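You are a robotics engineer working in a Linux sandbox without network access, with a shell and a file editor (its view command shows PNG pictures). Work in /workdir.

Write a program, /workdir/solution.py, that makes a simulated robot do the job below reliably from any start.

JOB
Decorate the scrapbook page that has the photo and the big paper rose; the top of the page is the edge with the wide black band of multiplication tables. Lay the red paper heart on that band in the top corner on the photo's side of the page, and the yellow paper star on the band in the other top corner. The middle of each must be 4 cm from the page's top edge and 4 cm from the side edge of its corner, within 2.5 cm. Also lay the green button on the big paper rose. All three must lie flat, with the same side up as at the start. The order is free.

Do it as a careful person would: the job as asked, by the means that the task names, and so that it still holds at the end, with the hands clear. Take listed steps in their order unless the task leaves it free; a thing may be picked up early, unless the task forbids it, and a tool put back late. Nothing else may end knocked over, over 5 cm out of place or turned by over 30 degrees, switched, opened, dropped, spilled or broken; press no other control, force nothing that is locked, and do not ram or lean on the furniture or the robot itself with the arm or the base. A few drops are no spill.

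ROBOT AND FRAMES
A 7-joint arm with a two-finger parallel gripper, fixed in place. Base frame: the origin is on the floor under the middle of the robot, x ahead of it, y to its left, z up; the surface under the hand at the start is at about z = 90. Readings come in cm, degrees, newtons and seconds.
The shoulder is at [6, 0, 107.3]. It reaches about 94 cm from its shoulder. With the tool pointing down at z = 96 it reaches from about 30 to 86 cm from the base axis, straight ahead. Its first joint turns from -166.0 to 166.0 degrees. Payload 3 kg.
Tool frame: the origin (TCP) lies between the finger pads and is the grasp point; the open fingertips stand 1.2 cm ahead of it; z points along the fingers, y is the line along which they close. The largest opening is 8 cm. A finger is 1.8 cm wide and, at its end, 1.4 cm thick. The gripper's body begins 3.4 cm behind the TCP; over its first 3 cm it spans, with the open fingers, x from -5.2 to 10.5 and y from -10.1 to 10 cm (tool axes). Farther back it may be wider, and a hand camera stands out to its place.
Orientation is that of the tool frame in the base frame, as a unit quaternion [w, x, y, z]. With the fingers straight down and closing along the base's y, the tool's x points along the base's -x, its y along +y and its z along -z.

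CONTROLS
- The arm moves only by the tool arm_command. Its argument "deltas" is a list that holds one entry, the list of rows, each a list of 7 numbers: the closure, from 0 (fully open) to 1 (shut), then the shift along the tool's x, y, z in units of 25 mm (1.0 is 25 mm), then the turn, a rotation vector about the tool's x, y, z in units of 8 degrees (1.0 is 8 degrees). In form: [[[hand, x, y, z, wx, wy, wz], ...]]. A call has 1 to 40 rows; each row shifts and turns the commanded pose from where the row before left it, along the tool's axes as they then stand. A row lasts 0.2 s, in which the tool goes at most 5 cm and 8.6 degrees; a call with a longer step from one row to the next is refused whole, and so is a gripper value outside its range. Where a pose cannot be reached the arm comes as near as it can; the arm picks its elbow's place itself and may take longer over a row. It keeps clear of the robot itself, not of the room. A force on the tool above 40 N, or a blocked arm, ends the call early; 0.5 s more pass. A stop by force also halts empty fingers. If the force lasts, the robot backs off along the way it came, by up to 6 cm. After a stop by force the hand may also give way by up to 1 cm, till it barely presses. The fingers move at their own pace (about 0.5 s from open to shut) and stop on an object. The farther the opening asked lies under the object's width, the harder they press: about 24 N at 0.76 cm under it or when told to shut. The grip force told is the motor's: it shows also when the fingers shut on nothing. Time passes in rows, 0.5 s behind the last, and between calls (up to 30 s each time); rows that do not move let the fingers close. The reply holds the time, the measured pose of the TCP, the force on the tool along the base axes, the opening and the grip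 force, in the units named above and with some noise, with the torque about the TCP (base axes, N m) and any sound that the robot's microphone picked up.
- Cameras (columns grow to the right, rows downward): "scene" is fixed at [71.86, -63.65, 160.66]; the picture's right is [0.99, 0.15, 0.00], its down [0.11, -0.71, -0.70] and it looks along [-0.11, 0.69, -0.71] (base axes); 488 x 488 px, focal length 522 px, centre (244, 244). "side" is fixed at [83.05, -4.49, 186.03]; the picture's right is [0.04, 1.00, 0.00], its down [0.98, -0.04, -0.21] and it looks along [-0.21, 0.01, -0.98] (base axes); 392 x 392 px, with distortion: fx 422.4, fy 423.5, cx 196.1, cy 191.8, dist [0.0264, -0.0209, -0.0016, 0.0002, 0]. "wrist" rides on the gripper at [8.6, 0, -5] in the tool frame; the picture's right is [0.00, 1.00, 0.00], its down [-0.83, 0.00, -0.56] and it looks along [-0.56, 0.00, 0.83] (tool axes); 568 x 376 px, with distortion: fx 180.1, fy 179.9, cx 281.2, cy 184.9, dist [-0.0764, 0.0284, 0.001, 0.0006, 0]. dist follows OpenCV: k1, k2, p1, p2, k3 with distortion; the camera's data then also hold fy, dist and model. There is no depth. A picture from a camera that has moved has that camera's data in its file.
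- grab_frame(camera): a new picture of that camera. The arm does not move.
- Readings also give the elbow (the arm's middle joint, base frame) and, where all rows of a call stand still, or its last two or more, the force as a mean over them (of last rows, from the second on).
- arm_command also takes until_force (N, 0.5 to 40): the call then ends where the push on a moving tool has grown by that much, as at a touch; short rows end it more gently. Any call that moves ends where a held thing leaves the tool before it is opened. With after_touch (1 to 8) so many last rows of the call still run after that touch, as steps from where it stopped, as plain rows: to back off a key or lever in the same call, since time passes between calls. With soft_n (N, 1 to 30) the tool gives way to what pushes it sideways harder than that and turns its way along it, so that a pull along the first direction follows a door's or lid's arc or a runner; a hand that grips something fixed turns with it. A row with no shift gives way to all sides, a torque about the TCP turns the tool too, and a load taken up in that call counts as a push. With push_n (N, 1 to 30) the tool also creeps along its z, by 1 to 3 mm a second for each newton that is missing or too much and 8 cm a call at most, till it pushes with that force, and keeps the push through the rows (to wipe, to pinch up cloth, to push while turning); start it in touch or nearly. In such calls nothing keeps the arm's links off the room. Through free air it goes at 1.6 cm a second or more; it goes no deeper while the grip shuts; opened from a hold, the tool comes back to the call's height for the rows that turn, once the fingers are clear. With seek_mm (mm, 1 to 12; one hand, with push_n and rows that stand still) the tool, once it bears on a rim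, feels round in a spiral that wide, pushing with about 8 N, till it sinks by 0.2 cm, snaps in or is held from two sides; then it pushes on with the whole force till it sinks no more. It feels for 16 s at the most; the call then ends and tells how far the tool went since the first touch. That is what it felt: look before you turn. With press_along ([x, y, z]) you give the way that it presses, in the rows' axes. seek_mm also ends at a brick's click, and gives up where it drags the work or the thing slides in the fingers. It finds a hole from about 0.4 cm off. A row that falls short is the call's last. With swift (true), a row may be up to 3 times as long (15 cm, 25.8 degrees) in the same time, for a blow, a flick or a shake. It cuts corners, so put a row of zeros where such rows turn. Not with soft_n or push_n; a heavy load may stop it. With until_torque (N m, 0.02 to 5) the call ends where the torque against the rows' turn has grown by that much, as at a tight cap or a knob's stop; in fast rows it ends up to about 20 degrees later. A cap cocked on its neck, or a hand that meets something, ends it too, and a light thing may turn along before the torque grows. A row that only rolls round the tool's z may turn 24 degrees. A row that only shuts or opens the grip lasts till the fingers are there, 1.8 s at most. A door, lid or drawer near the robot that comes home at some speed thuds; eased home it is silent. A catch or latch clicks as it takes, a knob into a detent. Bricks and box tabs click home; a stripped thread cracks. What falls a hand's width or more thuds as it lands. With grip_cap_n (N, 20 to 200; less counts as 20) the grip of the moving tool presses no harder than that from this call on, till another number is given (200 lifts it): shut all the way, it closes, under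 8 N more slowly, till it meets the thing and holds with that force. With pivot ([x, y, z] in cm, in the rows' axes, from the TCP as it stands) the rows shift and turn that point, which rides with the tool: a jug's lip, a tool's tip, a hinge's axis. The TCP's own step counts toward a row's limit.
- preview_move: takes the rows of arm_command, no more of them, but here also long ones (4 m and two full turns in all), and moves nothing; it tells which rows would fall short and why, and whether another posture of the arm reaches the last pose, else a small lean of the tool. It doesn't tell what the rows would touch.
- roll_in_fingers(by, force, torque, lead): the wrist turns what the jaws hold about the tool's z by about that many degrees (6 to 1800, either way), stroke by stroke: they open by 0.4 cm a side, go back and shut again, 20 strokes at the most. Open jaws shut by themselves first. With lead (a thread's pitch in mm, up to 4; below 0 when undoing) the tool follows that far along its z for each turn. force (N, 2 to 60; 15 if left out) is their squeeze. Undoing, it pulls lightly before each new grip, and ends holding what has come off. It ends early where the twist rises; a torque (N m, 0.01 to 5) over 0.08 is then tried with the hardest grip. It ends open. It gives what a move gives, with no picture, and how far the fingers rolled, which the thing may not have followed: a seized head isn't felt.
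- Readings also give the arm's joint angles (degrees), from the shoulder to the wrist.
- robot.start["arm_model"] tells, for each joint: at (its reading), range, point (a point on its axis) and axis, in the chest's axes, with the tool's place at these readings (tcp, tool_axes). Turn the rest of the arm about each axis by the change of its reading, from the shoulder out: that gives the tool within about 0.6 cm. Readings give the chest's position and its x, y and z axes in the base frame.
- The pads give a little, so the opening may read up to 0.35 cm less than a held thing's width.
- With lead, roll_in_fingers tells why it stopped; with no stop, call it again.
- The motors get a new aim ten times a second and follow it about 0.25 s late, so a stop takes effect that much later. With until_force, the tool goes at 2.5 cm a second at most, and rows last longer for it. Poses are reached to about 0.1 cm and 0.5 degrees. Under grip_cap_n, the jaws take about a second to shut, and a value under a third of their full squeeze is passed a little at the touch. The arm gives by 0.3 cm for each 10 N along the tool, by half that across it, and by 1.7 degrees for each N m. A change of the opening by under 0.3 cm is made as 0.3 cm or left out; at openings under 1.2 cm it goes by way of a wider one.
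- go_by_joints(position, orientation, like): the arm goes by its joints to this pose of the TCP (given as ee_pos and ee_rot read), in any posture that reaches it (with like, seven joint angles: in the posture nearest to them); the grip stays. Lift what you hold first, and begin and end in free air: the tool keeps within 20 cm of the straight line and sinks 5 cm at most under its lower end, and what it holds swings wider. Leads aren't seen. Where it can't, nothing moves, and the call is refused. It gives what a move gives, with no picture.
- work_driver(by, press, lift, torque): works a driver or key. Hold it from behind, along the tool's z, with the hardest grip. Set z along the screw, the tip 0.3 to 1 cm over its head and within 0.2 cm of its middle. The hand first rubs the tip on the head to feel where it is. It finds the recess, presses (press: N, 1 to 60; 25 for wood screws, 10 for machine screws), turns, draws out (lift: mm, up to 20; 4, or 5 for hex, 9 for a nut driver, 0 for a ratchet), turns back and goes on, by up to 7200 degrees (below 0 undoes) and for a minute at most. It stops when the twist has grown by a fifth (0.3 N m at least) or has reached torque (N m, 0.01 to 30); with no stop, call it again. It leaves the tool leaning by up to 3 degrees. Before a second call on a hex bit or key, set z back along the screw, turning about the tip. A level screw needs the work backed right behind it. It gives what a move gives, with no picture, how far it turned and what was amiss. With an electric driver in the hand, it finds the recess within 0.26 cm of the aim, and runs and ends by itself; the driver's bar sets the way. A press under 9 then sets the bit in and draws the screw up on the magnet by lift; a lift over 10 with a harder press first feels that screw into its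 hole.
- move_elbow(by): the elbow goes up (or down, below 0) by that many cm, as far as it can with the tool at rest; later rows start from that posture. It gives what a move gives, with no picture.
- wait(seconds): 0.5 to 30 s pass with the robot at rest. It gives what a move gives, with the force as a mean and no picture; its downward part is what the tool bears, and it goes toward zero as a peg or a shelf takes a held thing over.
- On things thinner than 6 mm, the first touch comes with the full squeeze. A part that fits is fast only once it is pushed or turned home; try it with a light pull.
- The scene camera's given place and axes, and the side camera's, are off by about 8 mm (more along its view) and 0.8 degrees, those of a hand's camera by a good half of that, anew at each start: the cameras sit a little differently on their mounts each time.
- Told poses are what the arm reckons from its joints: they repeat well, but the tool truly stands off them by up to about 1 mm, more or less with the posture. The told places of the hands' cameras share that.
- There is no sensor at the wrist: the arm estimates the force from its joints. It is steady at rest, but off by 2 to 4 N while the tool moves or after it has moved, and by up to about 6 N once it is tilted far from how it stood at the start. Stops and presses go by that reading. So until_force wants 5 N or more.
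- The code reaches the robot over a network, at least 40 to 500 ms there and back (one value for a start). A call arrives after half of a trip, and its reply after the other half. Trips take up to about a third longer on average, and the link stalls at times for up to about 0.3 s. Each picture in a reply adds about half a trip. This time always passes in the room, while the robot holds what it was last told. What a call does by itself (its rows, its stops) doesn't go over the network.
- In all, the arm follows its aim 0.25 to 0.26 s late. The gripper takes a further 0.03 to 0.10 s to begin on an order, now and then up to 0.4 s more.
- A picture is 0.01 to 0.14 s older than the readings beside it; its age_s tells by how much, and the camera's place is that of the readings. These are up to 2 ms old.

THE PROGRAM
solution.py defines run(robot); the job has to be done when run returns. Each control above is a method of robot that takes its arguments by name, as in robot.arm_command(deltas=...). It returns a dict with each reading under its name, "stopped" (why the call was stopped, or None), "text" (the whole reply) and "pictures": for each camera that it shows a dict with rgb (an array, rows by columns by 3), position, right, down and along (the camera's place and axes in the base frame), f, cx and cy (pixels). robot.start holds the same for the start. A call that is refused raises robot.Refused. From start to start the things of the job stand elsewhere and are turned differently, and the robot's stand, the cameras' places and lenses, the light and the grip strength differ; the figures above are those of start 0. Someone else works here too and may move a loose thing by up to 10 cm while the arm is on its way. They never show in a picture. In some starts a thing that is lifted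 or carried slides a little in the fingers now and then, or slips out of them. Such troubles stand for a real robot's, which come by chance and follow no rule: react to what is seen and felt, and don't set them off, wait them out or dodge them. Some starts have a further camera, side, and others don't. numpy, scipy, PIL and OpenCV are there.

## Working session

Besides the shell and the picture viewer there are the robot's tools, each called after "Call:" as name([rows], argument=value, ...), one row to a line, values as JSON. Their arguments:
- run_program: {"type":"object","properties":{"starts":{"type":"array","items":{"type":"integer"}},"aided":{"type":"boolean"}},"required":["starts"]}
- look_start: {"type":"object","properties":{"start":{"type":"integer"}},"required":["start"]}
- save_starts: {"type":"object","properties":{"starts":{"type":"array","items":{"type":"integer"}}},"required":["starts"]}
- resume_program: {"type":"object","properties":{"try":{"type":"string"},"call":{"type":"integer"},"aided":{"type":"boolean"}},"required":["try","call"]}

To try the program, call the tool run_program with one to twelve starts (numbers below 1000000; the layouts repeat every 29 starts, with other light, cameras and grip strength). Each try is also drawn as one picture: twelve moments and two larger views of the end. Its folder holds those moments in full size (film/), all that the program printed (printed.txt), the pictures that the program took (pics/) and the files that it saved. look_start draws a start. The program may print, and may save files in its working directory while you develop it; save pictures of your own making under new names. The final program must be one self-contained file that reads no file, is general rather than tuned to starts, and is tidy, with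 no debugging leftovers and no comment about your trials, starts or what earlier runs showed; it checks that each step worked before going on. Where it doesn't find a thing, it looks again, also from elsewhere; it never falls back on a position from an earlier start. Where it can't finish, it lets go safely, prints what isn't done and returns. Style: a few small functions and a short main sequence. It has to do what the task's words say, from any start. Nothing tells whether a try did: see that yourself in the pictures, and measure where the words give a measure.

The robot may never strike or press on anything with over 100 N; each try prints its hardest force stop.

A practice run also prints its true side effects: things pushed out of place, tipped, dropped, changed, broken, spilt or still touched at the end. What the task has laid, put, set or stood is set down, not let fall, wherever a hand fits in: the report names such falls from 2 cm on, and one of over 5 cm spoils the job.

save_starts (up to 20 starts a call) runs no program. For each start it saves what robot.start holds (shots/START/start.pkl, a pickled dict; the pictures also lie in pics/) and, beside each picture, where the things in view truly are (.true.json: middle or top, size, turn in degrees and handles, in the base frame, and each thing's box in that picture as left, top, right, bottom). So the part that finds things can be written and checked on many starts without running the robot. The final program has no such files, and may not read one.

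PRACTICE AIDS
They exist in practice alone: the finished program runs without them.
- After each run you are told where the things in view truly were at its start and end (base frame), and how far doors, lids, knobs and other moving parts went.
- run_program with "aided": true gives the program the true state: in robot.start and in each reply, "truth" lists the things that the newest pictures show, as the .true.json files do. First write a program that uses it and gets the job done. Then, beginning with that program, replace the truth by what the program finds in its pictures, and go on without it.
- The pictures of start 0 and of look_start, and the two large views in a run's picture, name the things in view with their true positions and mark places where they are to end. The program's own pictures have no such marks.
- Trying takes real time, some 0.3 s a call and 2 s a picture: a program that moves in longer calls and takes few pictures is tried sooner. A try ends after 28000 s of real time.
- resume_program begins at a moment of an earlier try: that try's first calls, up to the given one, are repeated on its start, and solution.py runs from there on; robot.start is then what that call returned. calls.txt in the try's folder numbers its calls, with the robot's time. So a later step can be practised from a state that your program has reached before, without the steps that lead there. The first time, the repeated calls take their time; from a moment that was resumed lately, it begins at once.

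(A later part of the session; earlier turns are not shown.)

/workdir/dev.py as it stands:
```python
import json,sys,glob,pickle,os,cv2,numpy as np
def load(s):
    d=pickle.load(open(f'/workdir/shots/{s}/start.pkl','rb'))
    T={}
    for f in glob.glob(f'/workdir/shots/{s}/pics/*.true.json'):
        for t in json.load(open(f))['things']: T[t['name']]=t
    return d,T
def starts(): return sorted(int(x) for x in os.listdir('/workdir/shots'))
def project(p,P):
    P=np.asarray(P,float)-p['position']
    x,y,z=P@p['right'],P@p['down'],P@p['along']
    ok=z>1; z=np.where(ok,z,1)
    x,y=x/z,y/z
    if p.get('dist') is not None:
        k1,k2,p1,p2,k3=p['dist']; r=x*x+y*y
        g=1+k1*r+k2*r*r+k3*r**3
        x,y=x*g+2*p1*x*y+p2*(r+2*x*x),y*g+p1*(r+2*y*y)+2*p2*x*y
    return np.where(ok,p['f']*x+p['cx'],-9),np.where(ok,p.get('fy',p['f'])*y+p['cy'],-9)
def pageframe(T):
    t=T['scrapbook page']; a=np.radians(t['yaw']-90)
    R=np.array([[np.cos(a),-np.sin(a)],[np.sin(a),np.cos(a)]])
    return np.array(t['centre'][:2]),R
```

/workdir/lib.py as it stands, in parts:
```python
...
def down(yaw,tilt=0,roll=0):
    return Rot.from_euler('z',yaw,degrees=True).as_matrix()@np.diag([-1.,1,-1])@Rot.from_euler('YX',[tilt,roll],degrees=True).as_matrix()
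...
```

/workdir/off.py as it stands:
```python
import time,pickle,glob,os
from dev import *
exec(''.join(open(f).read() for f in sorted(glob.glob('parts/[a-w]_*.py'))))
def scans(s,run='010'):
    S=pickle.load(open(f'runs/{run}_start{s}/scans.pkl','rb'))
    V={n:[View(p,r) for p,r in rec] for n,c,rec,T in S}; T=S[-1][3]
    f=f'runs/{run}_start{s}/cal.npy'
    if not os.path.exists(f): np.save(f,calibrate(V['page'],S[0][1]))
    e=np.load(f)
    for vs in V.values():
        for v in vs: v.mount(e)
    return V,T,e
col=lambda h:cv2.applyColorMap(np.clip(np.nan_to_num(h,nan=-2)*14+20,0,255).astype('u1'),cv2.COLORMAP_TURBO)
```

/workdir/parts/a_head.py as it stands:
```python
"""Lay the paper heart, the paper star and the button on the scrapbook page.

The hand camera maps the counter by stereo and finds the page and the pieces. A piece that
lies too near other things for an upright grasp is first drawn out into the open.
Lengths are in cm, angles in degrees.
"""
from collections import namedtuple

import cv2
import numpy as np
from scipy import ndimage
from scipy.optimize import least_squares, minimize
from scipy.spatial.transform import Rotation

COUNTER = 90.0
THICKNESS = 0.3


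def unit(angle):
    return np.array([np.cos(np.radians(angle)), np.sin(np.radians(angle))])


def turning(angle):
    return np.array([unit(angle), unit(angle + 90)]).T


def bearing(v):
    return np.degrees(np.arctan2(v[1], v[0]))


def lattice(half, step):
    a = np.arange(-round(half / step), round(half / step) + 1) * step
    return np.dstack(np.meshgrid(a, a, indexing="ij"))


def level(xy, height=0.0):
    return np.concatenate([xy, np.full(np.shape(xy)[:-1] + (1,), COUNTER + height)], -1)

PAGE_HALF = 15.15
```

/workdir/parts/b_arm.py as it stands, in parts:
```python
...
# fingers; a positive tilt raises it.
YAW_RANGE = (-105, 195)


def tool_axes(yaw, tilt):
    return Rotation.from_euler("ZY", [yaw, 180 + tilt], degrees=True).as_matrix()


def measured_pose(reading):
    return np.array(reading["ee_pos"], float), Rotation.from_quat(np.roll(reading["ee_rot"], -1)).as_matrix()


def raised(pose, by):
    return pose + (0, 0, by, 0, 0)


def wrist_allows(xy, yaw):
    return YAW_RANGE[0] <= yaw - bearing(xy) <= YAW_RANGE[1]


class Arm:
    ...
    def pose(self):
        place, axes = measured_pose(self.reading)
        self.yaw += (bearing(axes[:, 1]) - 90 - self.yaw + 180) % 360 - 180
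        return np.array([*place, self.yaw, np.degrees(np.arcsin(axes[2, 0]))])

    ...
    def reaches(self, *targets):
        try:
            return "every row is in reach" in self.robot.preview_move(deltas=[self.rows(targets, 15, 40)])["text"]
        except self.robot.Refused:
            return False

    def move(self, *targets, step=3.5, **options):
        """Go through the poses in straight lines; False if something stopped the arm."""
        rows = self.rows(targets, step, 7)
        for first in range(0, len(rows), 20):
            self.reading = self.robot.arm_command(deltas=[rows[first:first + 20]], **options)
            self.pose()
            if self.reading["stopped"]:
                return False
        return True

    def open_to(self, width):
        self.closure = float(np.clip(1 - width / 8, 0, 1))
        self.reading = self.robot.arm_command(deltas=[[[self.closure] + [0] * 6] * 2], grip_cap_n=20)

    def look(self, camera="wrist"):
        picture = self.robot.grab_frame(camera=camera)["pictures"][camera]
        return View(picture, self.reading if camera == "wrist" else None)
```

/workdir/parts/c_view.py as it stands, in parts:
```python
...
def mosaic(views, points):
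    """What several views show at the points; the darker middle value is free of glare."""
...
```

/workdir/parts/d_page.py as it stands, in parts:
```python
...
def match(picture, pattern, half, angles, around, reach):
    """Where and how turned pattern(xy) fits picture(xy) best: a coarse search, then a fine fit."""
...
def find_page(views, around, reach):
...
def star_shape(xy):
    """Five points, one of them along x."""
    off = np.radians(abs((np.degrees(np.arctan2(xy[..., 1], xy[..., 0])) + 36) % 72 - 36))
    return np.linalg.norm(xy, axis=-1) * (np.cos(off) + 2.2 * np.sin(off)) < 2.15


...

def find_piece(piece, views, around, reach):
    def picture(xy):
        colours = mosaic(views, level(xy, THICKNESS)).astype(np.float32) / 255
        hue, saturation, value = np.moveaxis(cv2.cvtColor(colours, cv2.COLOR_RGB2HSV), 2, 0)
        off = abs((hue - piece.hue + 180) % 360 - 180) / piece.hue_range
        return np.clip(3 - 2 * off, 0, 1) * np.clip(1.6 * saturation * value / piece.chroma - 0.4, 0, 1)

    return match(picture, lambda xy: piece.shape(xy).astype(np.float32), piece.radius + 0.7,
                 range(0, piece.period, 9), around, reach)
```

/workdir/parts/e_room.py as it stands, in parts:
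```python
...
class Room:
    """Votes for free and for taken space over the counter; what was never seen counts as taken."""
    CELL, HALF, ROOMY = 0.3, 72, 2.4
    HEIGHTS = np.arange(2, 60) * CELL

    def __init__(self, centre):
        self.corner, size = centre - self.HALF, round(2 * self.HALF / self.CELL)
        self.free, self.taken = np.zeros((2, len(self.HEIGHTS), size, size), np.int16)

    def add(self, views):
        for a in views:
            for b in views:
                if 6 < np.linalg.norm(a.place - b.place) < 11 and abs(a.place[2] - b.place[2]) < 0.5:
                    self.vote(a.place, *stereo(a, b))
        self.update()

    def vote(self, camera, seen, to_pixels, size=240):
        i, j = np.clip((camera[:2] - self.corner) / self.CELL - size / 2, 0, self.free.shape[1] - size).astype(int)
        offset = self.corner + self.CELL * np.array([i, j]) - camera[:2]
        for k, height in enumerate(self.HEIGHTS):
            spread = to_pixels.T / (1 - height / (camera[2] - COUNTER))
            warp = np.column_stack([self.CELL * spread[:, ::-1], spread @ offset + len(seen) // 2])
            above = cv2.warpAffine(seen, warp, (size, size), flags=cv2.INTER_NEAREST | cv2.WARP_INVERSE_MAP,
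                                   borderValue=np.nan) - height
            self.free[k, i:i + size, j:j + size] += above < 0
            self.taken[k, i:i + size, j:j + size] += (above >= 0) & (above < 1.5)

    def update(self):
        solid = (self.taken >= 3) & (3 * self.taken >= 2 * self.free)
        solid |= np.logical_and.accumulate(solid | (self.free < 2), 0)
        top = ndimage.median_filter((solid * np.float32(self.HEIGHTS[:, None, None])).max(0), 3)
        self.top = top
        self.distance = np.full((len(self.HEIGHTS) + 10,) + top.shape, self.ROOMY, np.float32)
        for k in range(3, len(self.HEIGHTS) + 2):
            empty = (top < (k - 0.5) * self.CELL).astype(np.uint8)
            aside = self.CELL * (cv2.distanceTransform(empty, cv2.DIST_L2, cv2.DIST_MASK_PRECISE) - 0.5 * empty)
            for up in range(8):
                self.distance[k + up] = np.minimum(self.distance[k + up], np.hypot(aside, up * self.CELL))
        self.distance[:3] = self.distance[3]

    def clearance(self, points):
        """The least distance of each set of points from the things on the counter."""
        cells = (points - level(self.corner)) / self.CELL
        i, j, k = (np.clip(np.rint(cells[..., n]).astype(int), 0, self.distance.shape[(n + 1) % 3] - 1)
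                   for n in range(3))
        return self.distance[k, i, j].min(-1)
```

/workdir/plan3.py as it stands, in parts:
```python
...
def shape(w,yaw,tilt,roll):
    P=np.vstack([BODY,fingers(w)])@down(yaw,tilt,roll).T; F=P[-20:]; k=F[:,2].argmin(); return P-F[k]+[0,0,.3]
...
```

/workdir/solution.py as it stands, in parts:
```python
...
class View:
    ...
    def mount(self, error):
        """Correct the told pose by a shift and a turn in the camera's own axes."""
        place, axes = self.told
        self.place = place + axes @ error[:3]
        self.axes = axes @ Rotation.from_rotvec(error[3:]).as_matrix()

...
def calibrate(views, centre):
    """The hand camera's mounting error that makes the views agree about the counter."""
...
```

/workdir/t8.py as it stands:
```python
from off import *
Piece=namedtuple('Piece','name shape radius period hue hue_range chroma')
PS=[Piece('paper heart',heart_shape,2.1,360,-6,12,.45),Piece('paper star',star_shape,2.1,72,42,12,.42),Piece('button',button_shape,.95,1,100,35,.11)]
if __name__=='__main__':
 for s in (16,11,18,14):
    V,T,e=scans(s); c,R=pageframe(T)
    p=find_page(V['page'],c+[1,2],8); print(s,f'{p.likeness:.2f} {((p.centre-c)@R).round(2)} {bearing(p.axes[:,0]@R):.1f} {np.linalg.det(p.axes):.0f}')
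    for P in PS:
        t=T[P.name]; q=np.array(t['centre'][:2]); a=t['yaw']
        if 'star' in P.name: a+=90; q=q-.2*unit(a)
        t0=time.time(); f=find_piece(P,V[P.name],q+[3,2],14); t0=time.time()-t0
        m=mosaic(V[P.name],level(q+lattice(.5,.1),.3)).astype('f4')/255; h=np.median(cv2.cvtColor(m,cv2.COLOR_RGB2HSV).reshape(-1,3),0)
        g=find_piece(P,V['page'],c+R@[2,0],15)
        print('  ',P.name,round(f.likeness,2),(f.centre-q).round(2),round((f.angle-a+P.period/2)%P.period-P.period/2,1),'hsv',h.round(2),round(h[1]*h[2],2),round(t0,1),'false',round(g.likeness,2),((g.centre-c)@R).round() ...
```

```bash
cd /workdir && python - <<'E'
s=open('parts/d_page.py').read()
s=s[:s.index('def find_piece')]+'''def find_piece(piece, views, around, reach):
    def edges(image, xy):
        cell = np.linalg.norm(xy[1, 0] - xy[0, 0])
        return cv2.GaussianBlur(image, (0, 0), S1 / cell) - cv2.GaussianBlur(image, (0, 0), S2 / cell)

    def picture(xy):
        colours = mosaic(views, level(xy, THICKNESS)).astype(np.float32) / 255
        hue, saturation, value = np.moveaxis(cv2.cvtColor(colours, cv2.COLOR_RGB2HSV), 2, 0)
        off = abs((hue - piece.hue + 180) % 360 - 180) / piece.hue_range
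        return edges(np.clip(3 - 2 * off, 0, 1) * np.clip(1.6 * saturation * value / piece.chroma - 0.4, 0, 1), xy)

    return match(picture, lambda xy: edges(piece.shape(xy).astype(np.float32), xy), piece.radius + 0.7,
                 range(0, piece.period, 9), around, reach)

'''
open('parts/d_page.py','w').write(s)
E
cat > t9.py <<'E'
from t8 import *
import off
D={s:scans(s) for s in (16,11,18,14)}
for off.S1,off.S2 in ((.1,.5),(.15,.4),(.1,.3),(.15,.8)):
  print(off.S1,off.S2)
  for P in PS:
    tr=[];fa=[];er=[]
    for s,(V,T,e) in D.items():
        c,R=pageframe(T)
        t=T[P.name]; q=np.array(t['centre'][:2]); a=t['yaw']
        if 'star' in P.name: a+=90; q=q-.2*unit(a)
        f=find_piece(P,V[P.name],q+[3,2],14);tr.append(f.likeness);er.append(np.linalg.norm(f.centre-q))
        fa.append(find_piece(P,V['page'],c+R@[2,0],15).likeness)
    print('  ',P.name,np.round(tr,2),np.round(fa,2),np.round(er,2))
E
python t9.py
```

```text
0.1 0.5
   paper heart [0.96 0.95 0.97 0.93] [0.61 0.61 0.6  0.6 ] [0.   0.15 0.08 0.1 ]
   paper star [0.85 0.79 0.92 0.89] [0.33 0.33 0.15 0.28] [0.06 0.08 0.09 0.17]
   button [0.88 0.96 0.98 0.96] [0.14 0.01 0.32 0.06] [0.07 0.08 0.01 0.18]
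0.15 0.4
   paper heart [0.96 0.95 0.97 0.93] [0.62 0.6  0.59 0.58] [0.   0.15 0.08 0.1 ]
   paper star [0.86 0.79 0.92 0.89] [0.33 0.32 0.15 0.26] [0.06 0.08 0.09 0.18]
   button [0.88 0.97 0.98 0.96] [0.16 0.01 0.31 0.07] [0.07 0.08 0.01 0.18]
0.1 0.3
   paper heart [0.93 0.91 0.95 0.88] [0.54 0.53 0.53 0.54] [0.   0.15 0.08 0.1 ]
   paper star [0.76 0.66 0.86 0.82] [0.3  0.25 0.13 0.24] [0.05 0.08 0.09 0.18]
   button [0.78 0.91 0.95 0.92] [0.19 0.01 0.27 0.09] [0.07 0.08 0.01 0.18]
0.15 0.8
   paper heart [0.98 0.98 0.99 0.97] [0.73 0.74 0.73 0.74] [0.   0.15 0.08 0.1 ]
   paper star [0.92 0.89 0.96 0.94] [0.4  0.47 0.19 0.47] [0.06 0.08 0.09 0.18]
   button [0.96 0.98 0.99 0.99] [0.17 0.01 0.38 0.05] [0.07 0.09 0.02 0.18]
```

```bash
cd /workdir && sed -i 's/S1 \/ cell/0.15 \/ cell/; s/S2 \/ cell/0.5 \/ cell/' parts/d_page.py && cat > t9.py <<'E'
from t8 import *
import off
D={s:scans(s) for s in (16,11,18,14)}
for R0,k in ((2.1,2.0),(2.1,2.3),(2.15,2.2),(2.1,1.8),(2.2,2.2),(2.0,1.8)):
    def sh(xy):
        o=np.radians(abs((np.degrees(np.arctan2(xy[..., 1], xy[..., 0])) + 36) % 72 - 36))
        return np.linalg.norm(xy, axis=-1) * (np.cos(o) + k * np.sin(o)) < R0
    print(R0,k,[round(find_piece(PS[1]._replace(shape=sh),V['paper star'],np.array(T['paper star']['centre'][:2]),3).likeness,2) for V,T,e in D.values()])
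np.set_printoptions(linewidth=200,precision=1,suppress=True)
for s,(V,T,e) in D.items():
    c,R=pageframe(T); corner,top=pickle.load(open(f'runs/010_start{s}/top.pkl','rb'))
    def H(X,Y): 
        G=(np.stack(np.broadcast_arrays(X,Y),-1)@R.T+c-corner)/.3; return ndimage.map_coordinates(top,np.moveaxis(G,-1,0),order=0)
    X=np.arange(-38,-30,.05); Y=np.arange(8,17,.05)
    print(s,'front',np.array([X[H(X,y)>9].max() for y in np.arange(-11,12,2.)]),'knob',np.array([max(X[H(X,y+d)>5].max() for d in (-.3,0,.3)) for y in (-7.9,0,7.9)]),'side',np.array([Y[H(x,Y)>9].max(initial=0) for x in (-43,-41,-39,-37,-35.)]))
    if s==11:
        print(np.arange(18,27,1.))
        for x in np.arange(-45,-31,1.): print(x,H(x,np.arange(18,27,1.)))
E
python t9.py
```

```text
2.1 2.0 [np.float64(0.9), np.float64(0.85), np.float64(0.96), np.float64(0.93)]
2.1 2.3 [np.float64(0.83), np.float64(0.76), np.float64(0.9), np.float64(0.86)]
2.15 2.2 [np.float64(0.88), np.float64(0.83), np.float64(0.94), np.float64(0.91)]
2.1 1.8 [np.float64(0.95), np.float64(0.91), np.float64(0.98), np.float64(0.97)]
2.2 2.2 [np.float64(0.91), np.float64(0.86), np.float64(0.94), np.float64(0.93)]
2.0 1.8 [np.float64(0.88), np.float64(0.82), np.float64(0.96), np.float64(0.91)]
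16 front [-34.1 -34.4 -34.1 -34.1 -34.1 -34.1 -34.1 -34.1 -34.1 -34.1 -34.1 -33.8] knob [-32.6 -32.6 -32.3] side [13.3 13.  13.  13.  13. ]
11 front [-33.7 -33.7 -33.6 -33.7 -33.4 -33.5 -33.5 -33.4 -33.4 -33.6 -33.9 -33.8] knob [-32.5 -32.4 -32.3] side [12.8 12.8 12.5 12.6 12.7]
[18. 19. 20. 21. 22. 23. 24. 25. 26.]
-45.0 [0. 0. 0. 0. 0. 0. 0. 0. 0.]
-44.0 [0.  0.  0.  0.  0.  0.  1.8 1.5 1.8]
-43.0 [0.  0.  1.8 1.8 3.  2.7 3.  3.3 3. ]
-42.0 [0.  1.2 3.3 3.9 3.6 3.6 3.6 3.6 3.9]
-41.0 [0.  0.9 3.9 4.2 4.2 4.2 4.2 3.9 4.2]
-40.0 [0.  4.2 4.5 4.2 4.2 3.9 3.9 4.2 4.2]
-39.0 [0.  5.1 5.1 4.8 4.2 4.2 4.5 4.5 4.5]
-38.0 [0.  0.  5.7 5.4 4.8 4.8 4.8 4.8 5.1]
-37.0 [0.  0.  6.  5.4 5.4 5.4 5.4 5.4 5.4]
-36.0 [0.  0.  6.3 6.  5.4 5.7 6.  6.  6.3]
-35.0 [0.  0.  6.6 6.6 6.6 6.3 6.6 6.6 6.9]
-34.0 [0.  0.  1.2 6.9 6.9 6.9 6.9 7.2 7.2]
-33.0 [0.  0.  0.  1.2 5.7 1.5 0.  0.  0. ]
-32.0 [0. 0. 0. 0. 0. 0. 0. 0. 0.]
18 front [-34.2 -34.1 -34.  -33.9 -33.8 -33.9 -33.9 -33.7 -33.7 -33.6 -33.7 -33.8] knob [-32.3 -32.4 -32.5] side [12.4 12.4 12.5 12.9 13.2]
14 front [-34.2 -34.1 -34.  -34.1 -34.2 -34.1 -34.1 -33.8 -34.1 -34.  -34.3 -34.2] knob [-32.3 -32.5 -32.5] side [14.4 13.2 12.9 13.3 13.2]
```

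```bash
cd /workdir && python - <<'E'
s=open('parts/d_page.py').read()
s=s.replace('(np.cos(off) + 2.2 * np.sin(off)) < 2.15','(np.cos(off) + 1.7 * np.sin(off)) < 2.1')
open('parts/d_page.py','w').write(s)
s=open('parts/e_room.py').read()
s=s.replace('(above < 1.5)','(above < TH)').replace('(3 * self.taken >= 2 * self.free)','(self.taken >= KK * self.free)')
open('parts/e_room.py','w').write(s)
E
cat > t9.py <<'E'
from t8 import *
import off
np.set_printoptions(linewidth=200,precision=1,suppress=True)
ims=[]
for s,names in ((11,['page','button']),(18,['page','paper star']),(16,['page','paper star'])):
  V,T,e=scans(s); c,R=pageframe(T); row=[]
  for off.TH in (1.5,.9):
    off.KK=1; room=Room(c)
    for n in names: room.add(V[n])
    for off.KK in (.67,1.2,2):
        room.update()
        def H(X,Y): 
            G=(np.stack(np.broadcast_arrays(X,Y),-1)@R.T+c-room.corner)/.3; return ndimage.map_coordinates(room.top,np.moveaxis(G,-1,0),order=0)
        X=np.arange(-38,-30,.05); Y=np.arange(8,17,.05)
        print(s,off.TH,off.KK,'front',np.array([np.mean([X[H(X,y)>h].max(initial=-40) for y in (-4,-3,3,4,5,10,11)]) for h in (9,5,2)]),'knob',np.array([max(X[H(X,y+d)>5].max(initial=-40) for d in (-.3,0,.3)) for y in (-7.9,0,7.9)]),'side',np.array([np.mean([Y[H(x,Y)>h].max(initial=0) for x in np.arange(-42,-35,.5)]) for h in (9,5)]))
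        G=[-38,7]+lattice(22,.2)[50:-50]; row.append(col(H(G[...,0],G[...,1])))
  ims.append(np.hstack(row))
cv2.imwrite('m.png',np.vstack(ims))
E
python t9.py
```

```text
11 1.5 0.67 front [-33.4 -33.3 -33.3] knob [-32.4 -32.4 -32.1] side [12.7 12.7]
11 1.5 1.2 front [-33.5 -33.5 -33.5] knob [-32.5 -32.5 -32.1] side [12.4 12.5]
11 1.5 2 front [-33.7 -33.7 -33.7] knob [-32.6 -32.5 -32.3] side [12.4 12.5]
11 0.9 0.67 front [-33.6 -33.6 -33.6] knob [-32.4 -32.4 -32.1] side [12.5 12.5]
11 0.9 1.2 front [-33.7 -33.7 -33.7] knob [-32.5 -32.5 -32.1] side [12.4 12.4]
11 0.9 2 front [-33.8 -33.8 -33.8] knob [-32.6 -32.5 -32.3] side [12.4 12.4]
18 1.5 0.67 front [-33.6 -33.5 -33.5] knob [-32.3 -32.4 -32.5] side [12.7 12.8]
18 1.5 1.2 front [-33.7 -33.6 -33.6] knob [-32.3 -32.5 -32.8] side [12.7 12.8]
18 1.5 2 front [-33.8 -33.7 -33.7] knob [-32.3 -32.5 -32.8] side [12.6 12.6]
18 0.9 0.67 front [-33.7 -33.7 -33.7] knob [-32.3 -32.4 -33.8] side [12.5 12.5]
18 0.9 1.2 front [-33.8 -33.8 -33.8] knob [-32.3 -32.5 -33.8] side [12.5 12.5]
18 0.9 2 front [-33.9 -33.9 -33.9] knob [-32.3 -32.5 -33.8] side [12.4 12.4]
16 1.5 0.67 front [-34.  -33.8 -33.8] knob [-32.6 -32.6 -32.3] side [13.1 14.5]
16 1.5 1.2 front [-34.1 -33.9 -33.9] knob [-32.6 -32.6 -32.6] side [13.1 14.1]
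16 1.5 2 front [-34.3 -34.1 -34.1] knob [-32.6 -32.6 -32.6] side [13.1 14.1]
16 0.9 0.67 front [-34.1 -33.9 -33.9] knob [-32.6 -32.6 -32.3] side [13.  14.2]
16 0.9 1.2 front [-34.2 -34.  -34. ] knob [-32.6 -32.6 -32.6] side [12.9 14.1]
16 0.9 2 front [-34.3 -34.1 -34.1] knob [-32.6 -32.6 -32.6] side [12.8 14.1]
```

View /workdir/m.png

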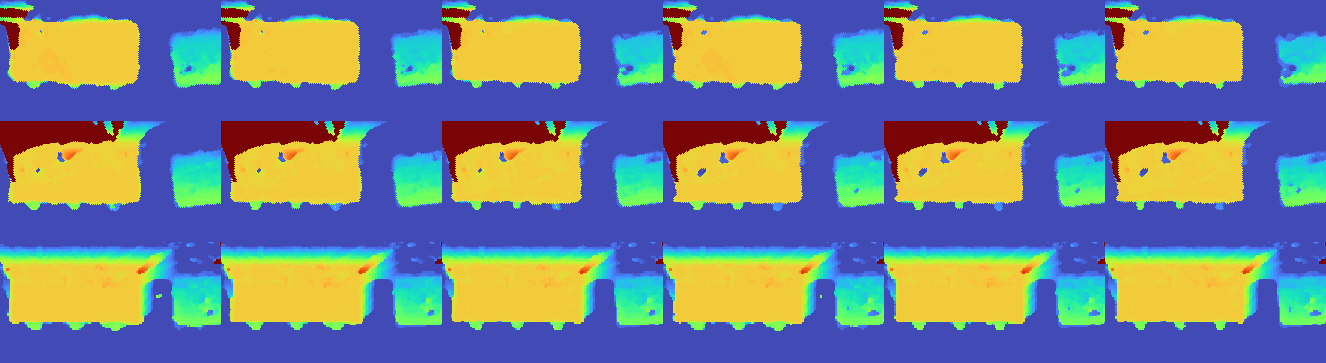

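```bash
cd /workdir && python - <<'E'
s=open('parts/e_room.py').read()
s=s.replace('(above < TH)','(above < 1.5)').replace('(self.taken >= KK * self.free)','(5 * self.taken >= 4 * self.free)')
s=s.replace("HEIGHTS = np.arange(2, 60) * CELL","LAYERS = np.r_[-2, 2:60]")
s=s.replace("len(self.HEIGHTS), size","len(self.LAYERS), size").replace("enumerate(self.HEIGHTS)","enumerate(self.LAYERS * self.CELL)")
s=s[:s.index('    def update')]+'''    def update(self):
        solid = (self.taken >= 3) & (5 * self.taken >= 4 * self.free)
        self.ground = ndimage.minimum_filter(solid[0], 5).astype(np.float32)
        solid[1:] |= np.logical_and.accumulate((solid | (self.free < 2))[1:], 0)
        top = (solid * np.int8(self.LAYERS[:, None, None])).max(0)
        self.top = top = ndimage.grey_closing(ndimage.median_filter(top, 3), 5)
        self.distance = np.full((self.LAYERS[-1] + 10,) + top.shape, self.ROOMY, np.float32)
        for k in self.LAYERS[2:]:
            outside, inside = (cv2.distanceTransform(np.uint8(part), cv2.DIST_L2, cv2.DIST_MASK_PRECISE)
                               for part in (top < k, top >= k))
            aside = self.CELL * np.where(top < k, outside - 0.5, 0.5 - inside)
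            for up in range(8):
                away = np.hypot(np.maximum(aside, 0), up * self.CELL) if up else aside
                self.distance[k + up] = np.minimum(self.distance[k + up], away)
        self.distance[:3] = self.distance[3]

    def clearance(self, points):
        """The least distance of each set of points from the things on the counter."""
        cells = np.moveaxis((points - level(self.corner)) / self.CELL, -1, 0)[[2, 0, 1]]
        return ndimage.map_coordinates(self.distance, cells, order=1, mode="nearest").min(-1)

    def bears(self, xy):
        """Whether the counter was seen at these places, well away from its edge."""
        return ndimage.map_coordinates(self.ground, np.moveaxis((xy - self.corner) / self.CELL, -1, 0), order=0) > 0

'''
open('parts/e_room.py','w').write(s)
E
cat > parts/f_plan.py <<'E'

# ---------------------------------------------------------------- planning

# grips: (x, y, direction, width) of the lines across a piece on which the jaws can hold it.
# goal: in page coordinates. sure: the likeness from which a match counts.
Piece = namedtuple("Piece", "name shape radius period hue hue_range chroma sure grips goal tolerance")
CORNER = PAGE_HALF - 4
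PIECES = [
    Piece("heart", heart_shape, 2.1, 360, -6, 12, 0.45, 0.77,
          [(-0.24, 0.41, 135, 3.5), (-0.24, -0.41, -135, 3.5), (-0.66, 0, 90, 4.0)], (-CORNER, CORNER), 1.2),
    Piece("star", star_shape, 2.1, 72, 42, 12, 0.42, 0.65,
          [(*(0.65 * unit(a)), a + 90, 4.0) for a in range(0, 360, 72)], (-CORNER, -CORNER), 1.2),
    Piece("button", button_shape, 0.95, 1, 100, 35, 0.11, 0.65,
          [(0, 0, a, 1.9) for a in range(0, 180, 10)], (-3.3, -1.25), 0.8),
]

# pose: where the fingertips touch down. width: what the jaws then close on, or None for a press from above.
Hold = namedtuple("Hold", "pose opening width")
CARRY_MARGIN, TIGHT_MARGIN = 0.6, 0.0


def slab(profile, half_width, step):
    """Points on the faces of a part of the hand, from its (x, z) profile in the tool frame."""
    corners = np.array(profile + profile[:1], float)
    rim = np.vstack([np.linspace(a, b, int(np.linalg.norm(b - a) / step) + 1, endpoint=False)
                     for a, b in zip(corners, corners[1:])])
    return [(x, y, z) for x, z in rim for y in np.linspace(-half_width, half_width, int(2 * half_width / step) + 2)]


HAND = np.array(slab([(-1.9, -3.4), (1.9, -3.4), (2.7, -10.5), (-2.7, -10.5)], 10.1, 1.3)
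                + slab([(-5.2, -4.4), (-2.5, -4.4), (-2.5, -8.2), (-5.2, -8.2)], 1.6, 1.3)
                + slab([(9.6, -5), (11, -7), (9, -8.3), (7.6, -6.3)], 1.25, 1.3)
                + slab([(3, -8.5), (8, -6.8)], 0.5, 1.3)
                + [(*(radius * unit(a)), z) for a in range(0, 360, 20)
                   for radius, z in ((4.4, -10.5), (4.4, -12.5), (4.4, -15), (9, -16))]
                + [(x, -y, z) for x in (-2.5, 0, 2.5) for y in (6.5, 9.2) for z in (-11, -15)])


def hand_points(pose, opening):
    fingers = [(x, side * (opening / 2 + y), z) for side in (-1, 1) for x in (-0.9, 0.9)
               for y, z in ((0, 1.2), (1.4, 1.2), (1.4, -0.5), (2.6, -2), (0, -2))]
    return pose[:3] + np.vstack([HAND, fingers]) @ tool_axes(*pose[3:]).T


def touch_pose(xy, height, yaw, tilt, aside=0.0):
    """The pose that puts the fingertips' lowest edge at xy, or a point of it that far aside."""
    tip = np.array([-0.9 * np.sign(tilt), aside, 1.2])
    return np.array([*(level(xy, height) - tool_axes(yaw, tilt) @ tip), yaw, tilt])


def yaws(xy, first, step):
    return [yaw for yaw in np.arange(first % step - 360, 360, step) if wrist_allows(xy, yaw)]


def pinches(piece, found, tilts):
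    """A tilted pad meets a flat piece with its corner only, so the aim allows for that wedge."""
    for x, y, direction, width in piece.grips:
        middle = found.centre + turning(found.angle) @ (x, y)
        for yaw in yaws(middle, found.angle + direction - 90, 180):
            for tilt in tilts:
                wedge = 0.18 / np.tan(np.radians(2 * tilt)) if tilt else 0
                yield Hold(touch_pose(middle + wedge * unit(yaw), 0, yaw, tilt), width + 1.2, width)


def presses(found):
    """One fingertip of the open hand on top of the piece."""
    for yaw in yaws(found.centre, 0, 5):
        for tilt in (-15, -10, -5, 0, 5, 10, 15):
            for aside in (-5.6, -4.7, 4.7, 5.6):
                for along in (-0.5, 0, 0.5) if tilt else (-1, -0.5, 0, 0.5, 1):
                    yield Hold(touch_pose(found.centre + along * unit(yaw), THICKNESS, yaw, tilt, aside), 8, None)


def litter_map(piece, found, views):
    """A function that tells where flat things lie on the dark counter near the piece."""
    patch = lattice(20, 0.25)
    bright = mosaic(views, level(found.centre + patch, THICKNESS / 2)).max(-1) > 110
    bright &= ~ndimage.binary_dilation(piece.shape(patch @ turning(found.angle)), iterations=2)
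    bright = ndimage.binary_opening(bright, iterations=1).astype(np.float32)
    return lambda xy: ndimage.map_coordinates(bright, np.moveaxis((xy - found.centre + 20) / 0.25, -1, 0), order=1)


def ranked(holds, room, litter, margin, tried):
    """(cost, hold) for the holds that keep the margin, the best first."""
    options = []
    for hold in holds:
        clearance = room.clearance(hand_points(hold.pose, hold.opening))
        if clearance >= margin:
            soles = np.array([(x, side * (hold.opening / 2 + y), 1.2) for side in (-1, 1)
                              for x in (-0.9, 0, 0.9) for y in (-0.3, 0.5, 1.4)])
            soles = hold.pose[:3] + soles @ tool_axes(*hold.pose[3:]).T
            repeats = sum(np.all(abs(hold.pose - pose) < (1, 1, 1, 12, 4)) for pose in tried)
            cost = (np.exp(-1.5 * clearance) * 3 + 3 * litter(soles[:, :2]).mean() + repeats
                    + (hold.pose[4] / 30) ** 2 + 0.3 * ((hold.pose[3] - bearing(hold.pose) - 45) / 150) ** 4)
            options.append((cost, hold))
    return sorted(options, key=lambda option: option[0])


def is_clear(room, route, opening):
    legs = (np.linspace(a, b, 2 + int(np.linalg.norm((b - a) / (1, 1, 1, 5, 5)))) for a, b in zip(route, route[1:]))
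    return all(room.clearance(hand_points(pose, opening)) >= CARRY_MARGIN - 0.1 for leg in legs for pose in leg)


def carries(piece, found, goal, room, litter, tried):
    """Upright holds, each with a low route to the goal that goes round what stands in the way."""
    bends = (found.centre + goal) / 2 + lattice(24, 4).reshape(-1, 2)
    bends = sorted(bends, key=lambda xy: np.linalg.norm(xy - found.centre) + np.linalg.norm(xy - goal))
    holds = ranked(pinches(piece, found, [0]), room, litter, CARRY_MARGIN, tried)[:6]
    for height in (1.4, 3.5):
        for _, hold in holds:
            start, ends = raised(hold.pose, height), []
            for turn in (0, 30, -30, 60, -60, 90, -90):
                xy = goal + turning(turn) @ (hold.pose[:2] - found.centre)
                end = np.array([*xy, start[2], start[3] + turn, 0])
                if wrist_allows(xy, end[3]) and room.clearance(hand_points(raised(end, -height), hold.opening)) > 1:
                    ends.append(end)
            routes = ([start, np.array([*xy, *start[2:]]), end] for end in ends[:2] for xy in bends)
            route = next((route for route in routes if is_clear(room, route, hold.opening)), None)
            if route:
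                yield hold, route


def shifts(piece, found, goal, room, litter, tried):
    """Holds for a cramped piece, each with a straight way towards a place that allows an upright grasp."""
    ways = np.array([[0.6 * n * unit(a) for n in range(1, 25)] for a in range(0, 360, 6)])
    spots, steps = found.centre + ways, level(ways, -COUNTER)[:, :, None]
    upright = list(pinches(piece, found, [0]))
    room_at = np.max([room.clearance(hand_points(hold.pose, hold.opening) + steps)
                      for hold in upright[::1 + len(upright) // 12]], 0)
    cover = litter(spots[:, :, None] + lattice(piece.radius, piece.radius / 2).reshape(-1, 2)).mean(-1)
    good = spots[(room_at > 1.5) & (cover < 0.05) & room.bears(spots)]
    if not len(good):
        return
    left = np.linalg.norm(spots[:, :, None] - good, axis=-1).min(-1)
    worth = left < np.linalg.norm(good - found.centre, axis=1).min() - 0.5
    way_cost = (0.5 * left + 0.08 * np.linalg.norm(ways, axis=-1) + 0.04 * np.linalg.norm(spots - goal, axis=-1)
                + 3 * np.maximum.accumulate(cover, 1))
    slippery = piece.shape is button_shape
    holds = presses(found) if slippery else pinches(piece, found, (-30, -25, -20, -10, 0, 10, 20, 25, 30, 35))
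    plans = []
    for cost, hold in ranked(holds, room, litter, TIGHT_MARGIN, tried)[:40]:
        start = raised(hold.pose, 0 if slippery else 0.5)
        clearance = np.minimum.accumulate(room.clearance(hand_points(start, hold.opening) + steps), 1)
        costs = np.where(worth & (clearance >= TIGHT_MARGIN) & room.bears(spots),
                         cost + way_cost + 2 * np.exp(-1.5 * np.maximum(clearance, -1)), np.inf)
        best = np.unravel_index(costs.argmin(), costs.shape)
        plans.append((costs[best], hold, [start, start + (*ways[best], 0, 0, 0)]))
    yield from (plan[1:] for plan in sorted(plans, key=lambda plan: plan[0]) if plan[0] < np.inf)

E
cat > t10.py <<'E'
from off import *
import sys
np.set_printoptions(linewidth=200,precision=1,suppress=True)
ims=[]
for s in (16,11,18,14):
    V,T,e=scans(s); c,R=pageframe(T); room=Room(c); room.add(V['page']); page=find_page(V['page'],c,5); py=bearing(R[:,0])
    pf=lambda p:np.r_[(p[:2]-c)@R,p[2]-90,p[3]-py,p[4]]
    for P,n in zip(PIECES,('paper heart','paper star','button')):
        room.add(V[n]); f=find_piece(P,V[n],np.array(T[n]['centre'][:2]),10); lit=litter_map(P,f,V[n]); goal=page.centre+page.axes@P.goal
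        for fn in (carries,shifts):
            t=time.time(); pl=next(fn(P,f,goal,room,lit,[]),None); t=time.time()-t
            if pl: print(s,P.name,fn.__name__,round(t,1),'at',(f.centre-c)@R,'clr',round(room.clearance(hand_points(pl[0].pose,pl[0].opening)),2),pl[0].width,*map(pf,pl[1])); break
            print(s,P.name,fn.__name__,round(t,1),None)
    G=(([-22,0]+lattice(36,.25))@R.T+c-room.corner)/.3
    im=col(cv2.remap(room.top*np.float32(.3),G[...,1].astype('f4'),G[...,0].astype('f4'),0)); im[~room.bears(G*.3+room.corner)]//=2; ims.append(im)
cv2.imwrite('m.png',np.hstack(ims))
E
python t10.py
```

```text
16 heart carries 1.0 at [-29.7 -27.8] clr 2.4 3.5 [-29.7 -27.3   4.7 -14.9   0. ] [-20.5  -8.4   4.7 -14.9   0. ] [-11.3  11.5   4.7 -14.9   0. ]
16 star carries 0.0 None
16 star shifts 0.9 at [-30.  -2.] clr 0.9 4.0 [-29.4  -1.8   2.   12.8  35. ] [-26.5  -2.8   2.   12.8  35. ]
16 button carries 0.0 at [-19.3   8.9] clr 2.4 1.9 [-19.3   8.9   2.6  54.8   0. ] [-11.4   3.7   2.6  54.8   0. ] [-3.4 -1.4  2.6 54.8  0. ]
11 heart carries 0.2 at [-40.7 -22.1] clr 2.4 4.0 [-40.5 -22.7   4.7 100.6   0. ] [-23.1 -13.9   4.7 100.6   0. ] [-11.   10.5   4.7 100.6   0. ]
11 star carries 0.0 at [-19.5  17.4] clr 2.4 4.0 [-19.9  16.9   2.6  55.7   0. ] [-15.3   3.1   2.6  55.7   0. ] [-11.8 -11.1   2.6  -4.3   0. ]
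11 button carries 0.0 None
11 button shifts 1.0 at [-38.2  15.7] clr 0.14 None [-32.9  17.9   1.6 -80.    5. ] [-22.8  17.4   1.6 -80.    5. ]
18 heart carries 0.0 at [-19.5  -5.3] clr 2.4 3.5 [-19.1  -5.1   2.6  93.9   0. ] [-15.3   2.9   2.6  93.9   0. ] [-10.6  11.2   2.6  93.9   0. ]
18 star carries 0.0 None
18 star shifts 0.8 at [-30.4  11.1] clr 0.42 4.0 [-29.9  11.1   2.  171.6 -25. ] [-26.4  10.5   2.  171.6 -25. ]
18 button carries 0.0 at [-11.5  21. ] clr 2.4 1.9 [-11.5  21.    2.6  65.    0. ] [-7.4  9.8  2.6 65.   0. ] [-3.2 -1.3  2.6 65.   0. ]
14 heart carries 0.0 at [-24.5   6.9] clr 0.97 3.5 [-24.    6.7   2.6  51.8   0. ] [-17.8   9.1   2.6  51.8   0. ] [-10.8  11.1   2.6  51.8   0. ]
14 star carries 0.0 at [-25.6  -9.2] clr 2.17 4.0 [-25.1  -9.5   2.6 150.3   0. ] [-18.4 -10.1   2.6 150.3   0. ] [-10.5 -11.4   2.6 150.3   0. ]
14 button carries 0.0 at [-21.1  10.1] clr 2.4 1.9 [-21.1  10.1   2.6  54.7   0. ] [-12.2   4.5   2.6  54.7   0. ] [-3.3 -1.1  2.6 54.7  0. ]
```

View /workdir/m.png

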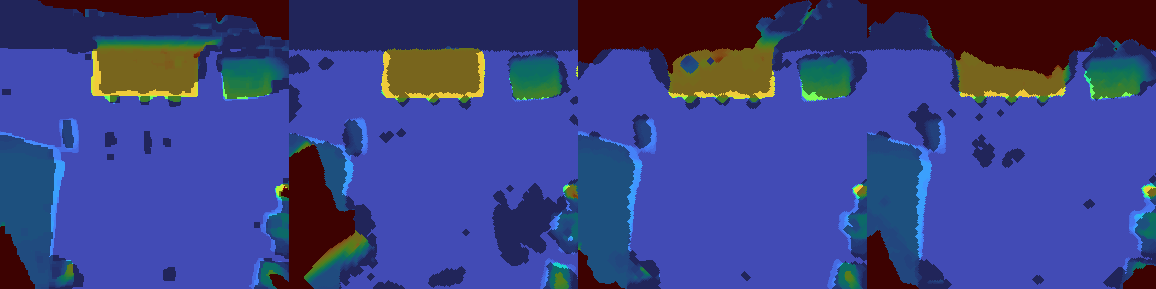

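```bash
cd /workdir && python - <<'E'
s=open('parts/e_room.py').read()
s=s.replace("ndimage.minimum_filter(solid[0], 5).astype(np.float32)","ndimage.minimum_filter(ndimage.uniform_filter(np.float32(solid[0]), 11) > 0.5, 5)")
s=s.replace('''        return ndimage.map_coordinates(self.ground, np.moveaxis((xy - self.corner) / self.CELL, -1, 0), order=0) > 0''','''        return ndimage.map_coordinates(self.ground, np.moveaxis((xy - self.corner) / self.CELL, -1, 0), order=0)''')
open('parts/e_room.py','w').write(s)
s=open('parts/f_plan.py').read()
s=s.replace("(1.4, 3.5)","(1.4, 2.7, 4.2)")
open('parts/f_plan.py','w').write(s)
s=open('parts/b_arm.py').read()
s=s.replace("len(rows), 20)","len(rows), 40)").replace("first + 20","first + 40")
s=s.replace('''    def move(self''','''    def way_over(self, *targets):
        """A high way to straight above the first pose, or None unless all the poses are in reach."""
        here, over = self.pose(), targets[0].copy()
        over[2] = max(over[2], TRAVEL_HEIGHT)
        drawn_in = [np.array([*(50 * unit(bearing(pose))), *pose[2:]]) for pose in (here, over)]
        return next((way for way in ([over], [*drawn_in, over]) if self.reaches(*way, *targets)), None)

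    def rise(self):
        pose = self.pose()
        self.move(raised(pose, max(TRAVEL_HEIGHT - pose[2], 0)), step=2)

    def touch_down(self, pose):
        """Feel for the surface at the pose; False if the hand meets something at another height."""
        if self.move(raised(pose, 1), step=1, until_force=7):
            self.move(raised(pose, -0.7), step=0.15, until_force=6)
        return -0.6 < self.pose()[2] - pose[2] < 0.8

    def move(self''')
s=s.replace('''    def look(self''','''    def holds(self, width):
        return self.reading["gripper_force"] > 5 and abs(self.reading["gripper_width"] - width) < 0.8

    def look(self''')
s=s.replace("YAW_RANGE = (-105, 195)\n","YAW_RANGE = (-105, 195)\nTRAVEL_HEIGHT = COUNTER + 20\n")
open('parts/b_arm.py','w').write(s)
E
cat > parts/g_survey.py <<'E'

# ---------------------------------------------------------------- looking around

class Survey:
    """All that the hand camera has seen so far."""
    STATIONS = [(-1, -1), (-1, 0), (-1, 1), (0, 1), (0, 0), (0, -1), (1, -1), (1, 0), (1, 1)]
    ALL_ROUND = [-90, -45, 0, 45, 90, 135, 180, 180, 135]

    def __init__(self, arm):
        self.arm, self.scans, self.room, self.page, self.mount = arm, [], None, None, np.zeros(6)
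        pictures = arm.robot.start["pictures"]
        self.fixed_cameras = [name for name in pictures if name != "wrist"]
        place, axes = measured_pose(arm.robot.start)
        self.camera = (pictures["wrist"]["position"] - place) @ axes

    def look(self):
        view = self.arm.look()
        view.mount(self.mount)
        return view

    def go_to_view(self, xy, wish):
        for turn in sorted(range(-90, 181, 45), key=lambda turn: abs(turn - wish)):
            yaw = bearing(xy) + turn
            pose = np.array([*(level(xy, 28) - tool_axes(yaw, 22) @ self.camera), yaw, 22])
            way = wrist_allows(pose, yaw) and self.arm.way_over(pose)
            if way:
                return self.arm.move(*way)
        return False

    def scan(self, centre):
        """Look down from nine places around the centre; till the page is known, also calibrate."""
        self.arm.open_to(0.5)
        wishes = [(0, 90, -45)[len(self.scans) % 3]] * 9 if self.page else self.ALL_ROUND
        views = [self.look() for station, wish in zip(self.STATIONS, wishes)
                 if self.go_to_view(centre + 8.5 * turning(bearing(centre)) @ station, wish)]
        if len(views) < 3:
            return None
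        if self.page:
            self.room.add(views)
            self.scans.append((centre, views))
        else:
            self.mount = calibrate(views, centre)
        return views

    def search(self, hints, find, sure):
        """Scan around one hint after another, then over the rest of the counter, till find succeeds."""
        looked = []
        towards = bearing(self.page.centre if self.page else self.arm.pose())
        elsewhere = [far * unit(towards + turn) for turn in (0, 28, -28, 56, -56) for far in (45, 70)]
        for _ in range(10):
            spot = next((spot for spot in chain(hints(), elsewhere) if np.linalg.norm(spot) < 90
                         and all(np.linalg.norm(spot - other) > 6 for other in looked)), None)
            if spot is None:
                break
            looked.append(spot)
            views = self.scan(spot)
            found = views and find(views, spot)
            if found and found.likeness > sure:
                return found, views
        return None, None

    def locate_page(self):
        def hints():
            if self.page:
                yield self.page.centre - 8 * self.page.axes[:, 0]
            for camera in self.fixed_cameras:
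                page = find_page([self.arm.look(camera)], np.array([30, 0]), 75)
                if page.likeness > 0.55:
                    yield page.centre - 8 * page.axes[:, 0]

        page, views = self.search(hints, lambda views, spot: find_page(views, spot, 25), 0.68)
        if page and not self.page:
            self.room = Room(page.centre)
            self.room.add(views)
            self.scans.append((page.centre, views))
        self.page = page or self.page
        return views

    def locate(self, piece):
        def hints():
            seen = (find_piece(piece, views, centre, 36) for centre, views in self.scans[:-6:-1])
            yield from (found.centre for found in seen if found.likeness > piece.sure)
            seen = [find_piece(piece, [self.arm.look(camera)], 0.7 * self.page.centre, 40)
                    for camera in self.fixed_cameras]
            seen += [find_piece(piece, [view], centre, 36) for centre, views in self.scans[-2:] for view in views[::2]]
            yield from (found.centre for found in sorted(seen, key=lambda found: -found.likeness)
                        if found.likeness > piece.sure - 0.1)

        return self.search(hints, lambda views, spot: find_piece(piece, views, spot, 6), piece.sure)

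    def goal(self, piece):
        return self.page.centre + self.page.axes @ piece.goal

    def missing(self):
        """The pieces that a new look at the page doesn't show in their places."""
        views = self.locate_page()
        return [piece for piece in PIECES
                if not (views and self.in_place(piece, find_piece(piece, views, self.goal(piece), 3)))]

    def in_place(self, piece, found):
        return found.likeness > piece.sure and np.linalg.norm(found.centre - self.goal(piece)) < piece.tolerance

E
cat > parts/h_main.py <<'E'

# ---------------------------------------------------------------- the job

def transfer(arm, hold, route):
    """From above the piece: take hold, follow the route and let go. Returns what went wrong, if anything."""
    if not arm.touch_down(hold.pose):
        return "the hand met something on the way down"
    if hold.width is None:
        height = arm.pose()[2] - hold.pose[2]
        return None if arm.move(raised(route[-1], height), step=0.4, push_n=4) else "the slide was stopped"
    arm.open_to(hold.width - (0.45 if hold.pose[4] else 0.9))
    trouble = None
    if not arm.holds(hold.width):
        trouble = "the jaws missed it"
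    elif not (arm.move(route[0], step=0.4) and arm.move(*route[1:], step=1, until_force=12)):
        trouble = "the hand met something" if arm.holds(hold.width) else "it slipped"
    if arm.holds(hold.width):
        pose = arm.pose()
        if not arm.touch_down(raised(pose, hold.pose[2] - pose[2])):
            trouble = "it couldn't be set down there"
    arm.open_to(hold.opening)
    return trouble


def bring(arm, survey, piece):
    """Work the piece towards its place, with a new look before each move."""
    tried, before = [], None
    for _ in range(8):
        found, views = survey.locate(piece)
        if not found:
            return print(f"The {piece.name} is nowhere to be seen.")
        if survey.in_place(piece, found):
            return None
        goal = survey.goal(piece)
        facts = piece, found, goal, survey.room, litter_map(piece, found, views), tried
        plans = ((arm.way_over(hold.pose, *route), hold, route)
                 for hold, route in chain(islice(carries(*facts), 6), islice(shifts(*facts), 12)))
        way, hold, route = next((plan for plan in plans if plan[0]), [None] * 3)
        if not way:
            print(f"No clear way to move the {piece.name} yet.")
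            survey.scan((found.centre + 2 * goal) / 3)
            continue
        arm.open_to(hold.opening)
        settled = before is not None and np.linalg.norm(found.centre - before) < 0.4
        before, trouble = found.centre, "the hand met something above it"
        if arm.move(*way) and arm.move(raised(hold.pose, 6), until_force=10):
            seen = find_piece(piece, [survey.look()], found.centre, 3)
            trouble = "it isn't seen where it lay"
            if settled or (seen.likeness > 0.5 and np.linalg.norm(seen.centre - found.centre) < 0.7):
                tried.append(hold.pose)
                trouble = transfer(arm, hold, route)
        arm.rise()
        if trouble:
            print(f"Moving the {piece.name}: {trouble}.")
        elif np.linalg.norm(route[-1][:2] - goal) < 1 and hold.width:
            return None
    return None


def run(robot):
    arm = Arm(robot)
    survey = Survey(arm)
    arm.rise()
    if not survey.locate_page():
        return print("Not done: the page is nowhere to be seen.")
    missing = PIECES
    for _ in range(3):
        for piece in missing:
            bring(arm, survey, piece)
        missing = survey.missing()
        if not missing:
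            return print("The heart, the star and the button lie in their places.")
    return print("Not in its place: " + ", ".join(piece.name for piece in missing))
E
sed -i 's/^from collections import namedtuple/from collections import namedtuple\nfrom itertools import chain, islice/' parts/a_head.py
cat > dbg.py <<'E'


# ======== debug tail
import pickle as _pk, time as _tm
_OUT=open('log.txt','w'); _T={}; _S=[]; _ARM=[None]
def _log(*x): print(*x,file=_OUT,flush=True)
np.set_printoptions(precision=2,suppress=True,linewidth=200)
def _tr(n):
    t=_T.get({'heart':'paper heart','star':'paper star'}.get(n,n))
    if not t: return None
    q=np.array(t['centre'][:2]); return q-.2*unit(t['yaw']+90) if n=='star' else q
def _pf(p):
    g=_SV[0].page; return np.r_[(p[:2]-g.centre)@g.axes,*([p[2]-90,p[3]-bearing(g.axes[:,0]),p[4]] if len(p)>2 else [])]
class _Proxy:
    def __init__(s,r): s._r=r
    def __getattr__(s,n): return getattr(s._r,n)
    def grab_frame(s,**k):
        r=s._r.grab_frame(**k); _T.update({t['name']:t for t in r.get('truth') or []}); return r
    def arm_command(s,**k):
        r=s._r.arm_command(**k); d=k.pop('deltas')[0]
        if r['ee_pos'][2]<105 or r['stopped'] or r['elbow'][2]<118: _log('     cmd',len(d),k,r['t'],r['ee_pos'],'w',r['gripper_width'],r['gripper_force'],'F',r['ft_force'],'elb',r['elbow'][2],(r['stopped'] or '')[:70])
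        return r
_SV=[None]
_scan=Survey.scan
def scan(s,c):
    _SV[0]=s; v=_scan(s,c); _log('scan',c,_pf(c) if s.page else '',len(v or []),'t',s.arm.reading['t'],'cpu',round(_tm.process_time())); _S.append((c,v and [dict(vars(x),clear=np.packbits(x.clear)) for x in v])); return v
Survey.scan=scan
_fp=find_piece
def find_piece(p,v,a,r):
    f=_fp(p,v,a,r); t=_tr(p.name); _log('  find',p.name,len(v),r,round(f.likeness,2),_pf(f.centre),round(f.angle),'err','' if t is None else f.centre-t); return f
_fg=find_page
def find_page(v,a,r):
    f=_fg(v,a,r); _log('  page',len(v),round(f.likeness,2),f.centre,round(bearing(f.axes[:,0]),1),round(np.linalg.det(f.axes))); return f
_tf=transfer
def transfer(arm,hold,route):
    _log('  TRANSFER',_pf(hold.pose),hold.width,'clr',round(_SV[0].room.clearance(hand_points(hold.pose,hold.opening)),2),'route',*map(_pf,route),arm.reading['joint angles'])
    r=_tf(arm,hold,route); _log('  ->',r); return r
_td=Arm.touch_down
def touch_down(s,p):
    r=_td(s,p); _log('   touch',r,s.pose()-p); return r
Arm.touch_down=touch_down
_run=run
def run(robot):
    try: _run(_Proxy(robot))
    finally:
        s=_SV[0]; _pk.dump((_S,s.room and (s.room.corner,s.room.top),s.page and tuple(s.page)),open('dump.pkl','wb'))
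E
cat > mk.sh <<'E'
cat parts/[a-w]_*.py > core.py
if [ "$1" = final ]; then cp core.py solution.py; else cat core.py dbg.py > solution.py; fi
python -m pyflakes core.py 2>/dev/null; python -c "import ast;ast.parse(open('solution.py').read())"; wc -l core.py
E
sh mk.sh
```

```text
725 core.py
```

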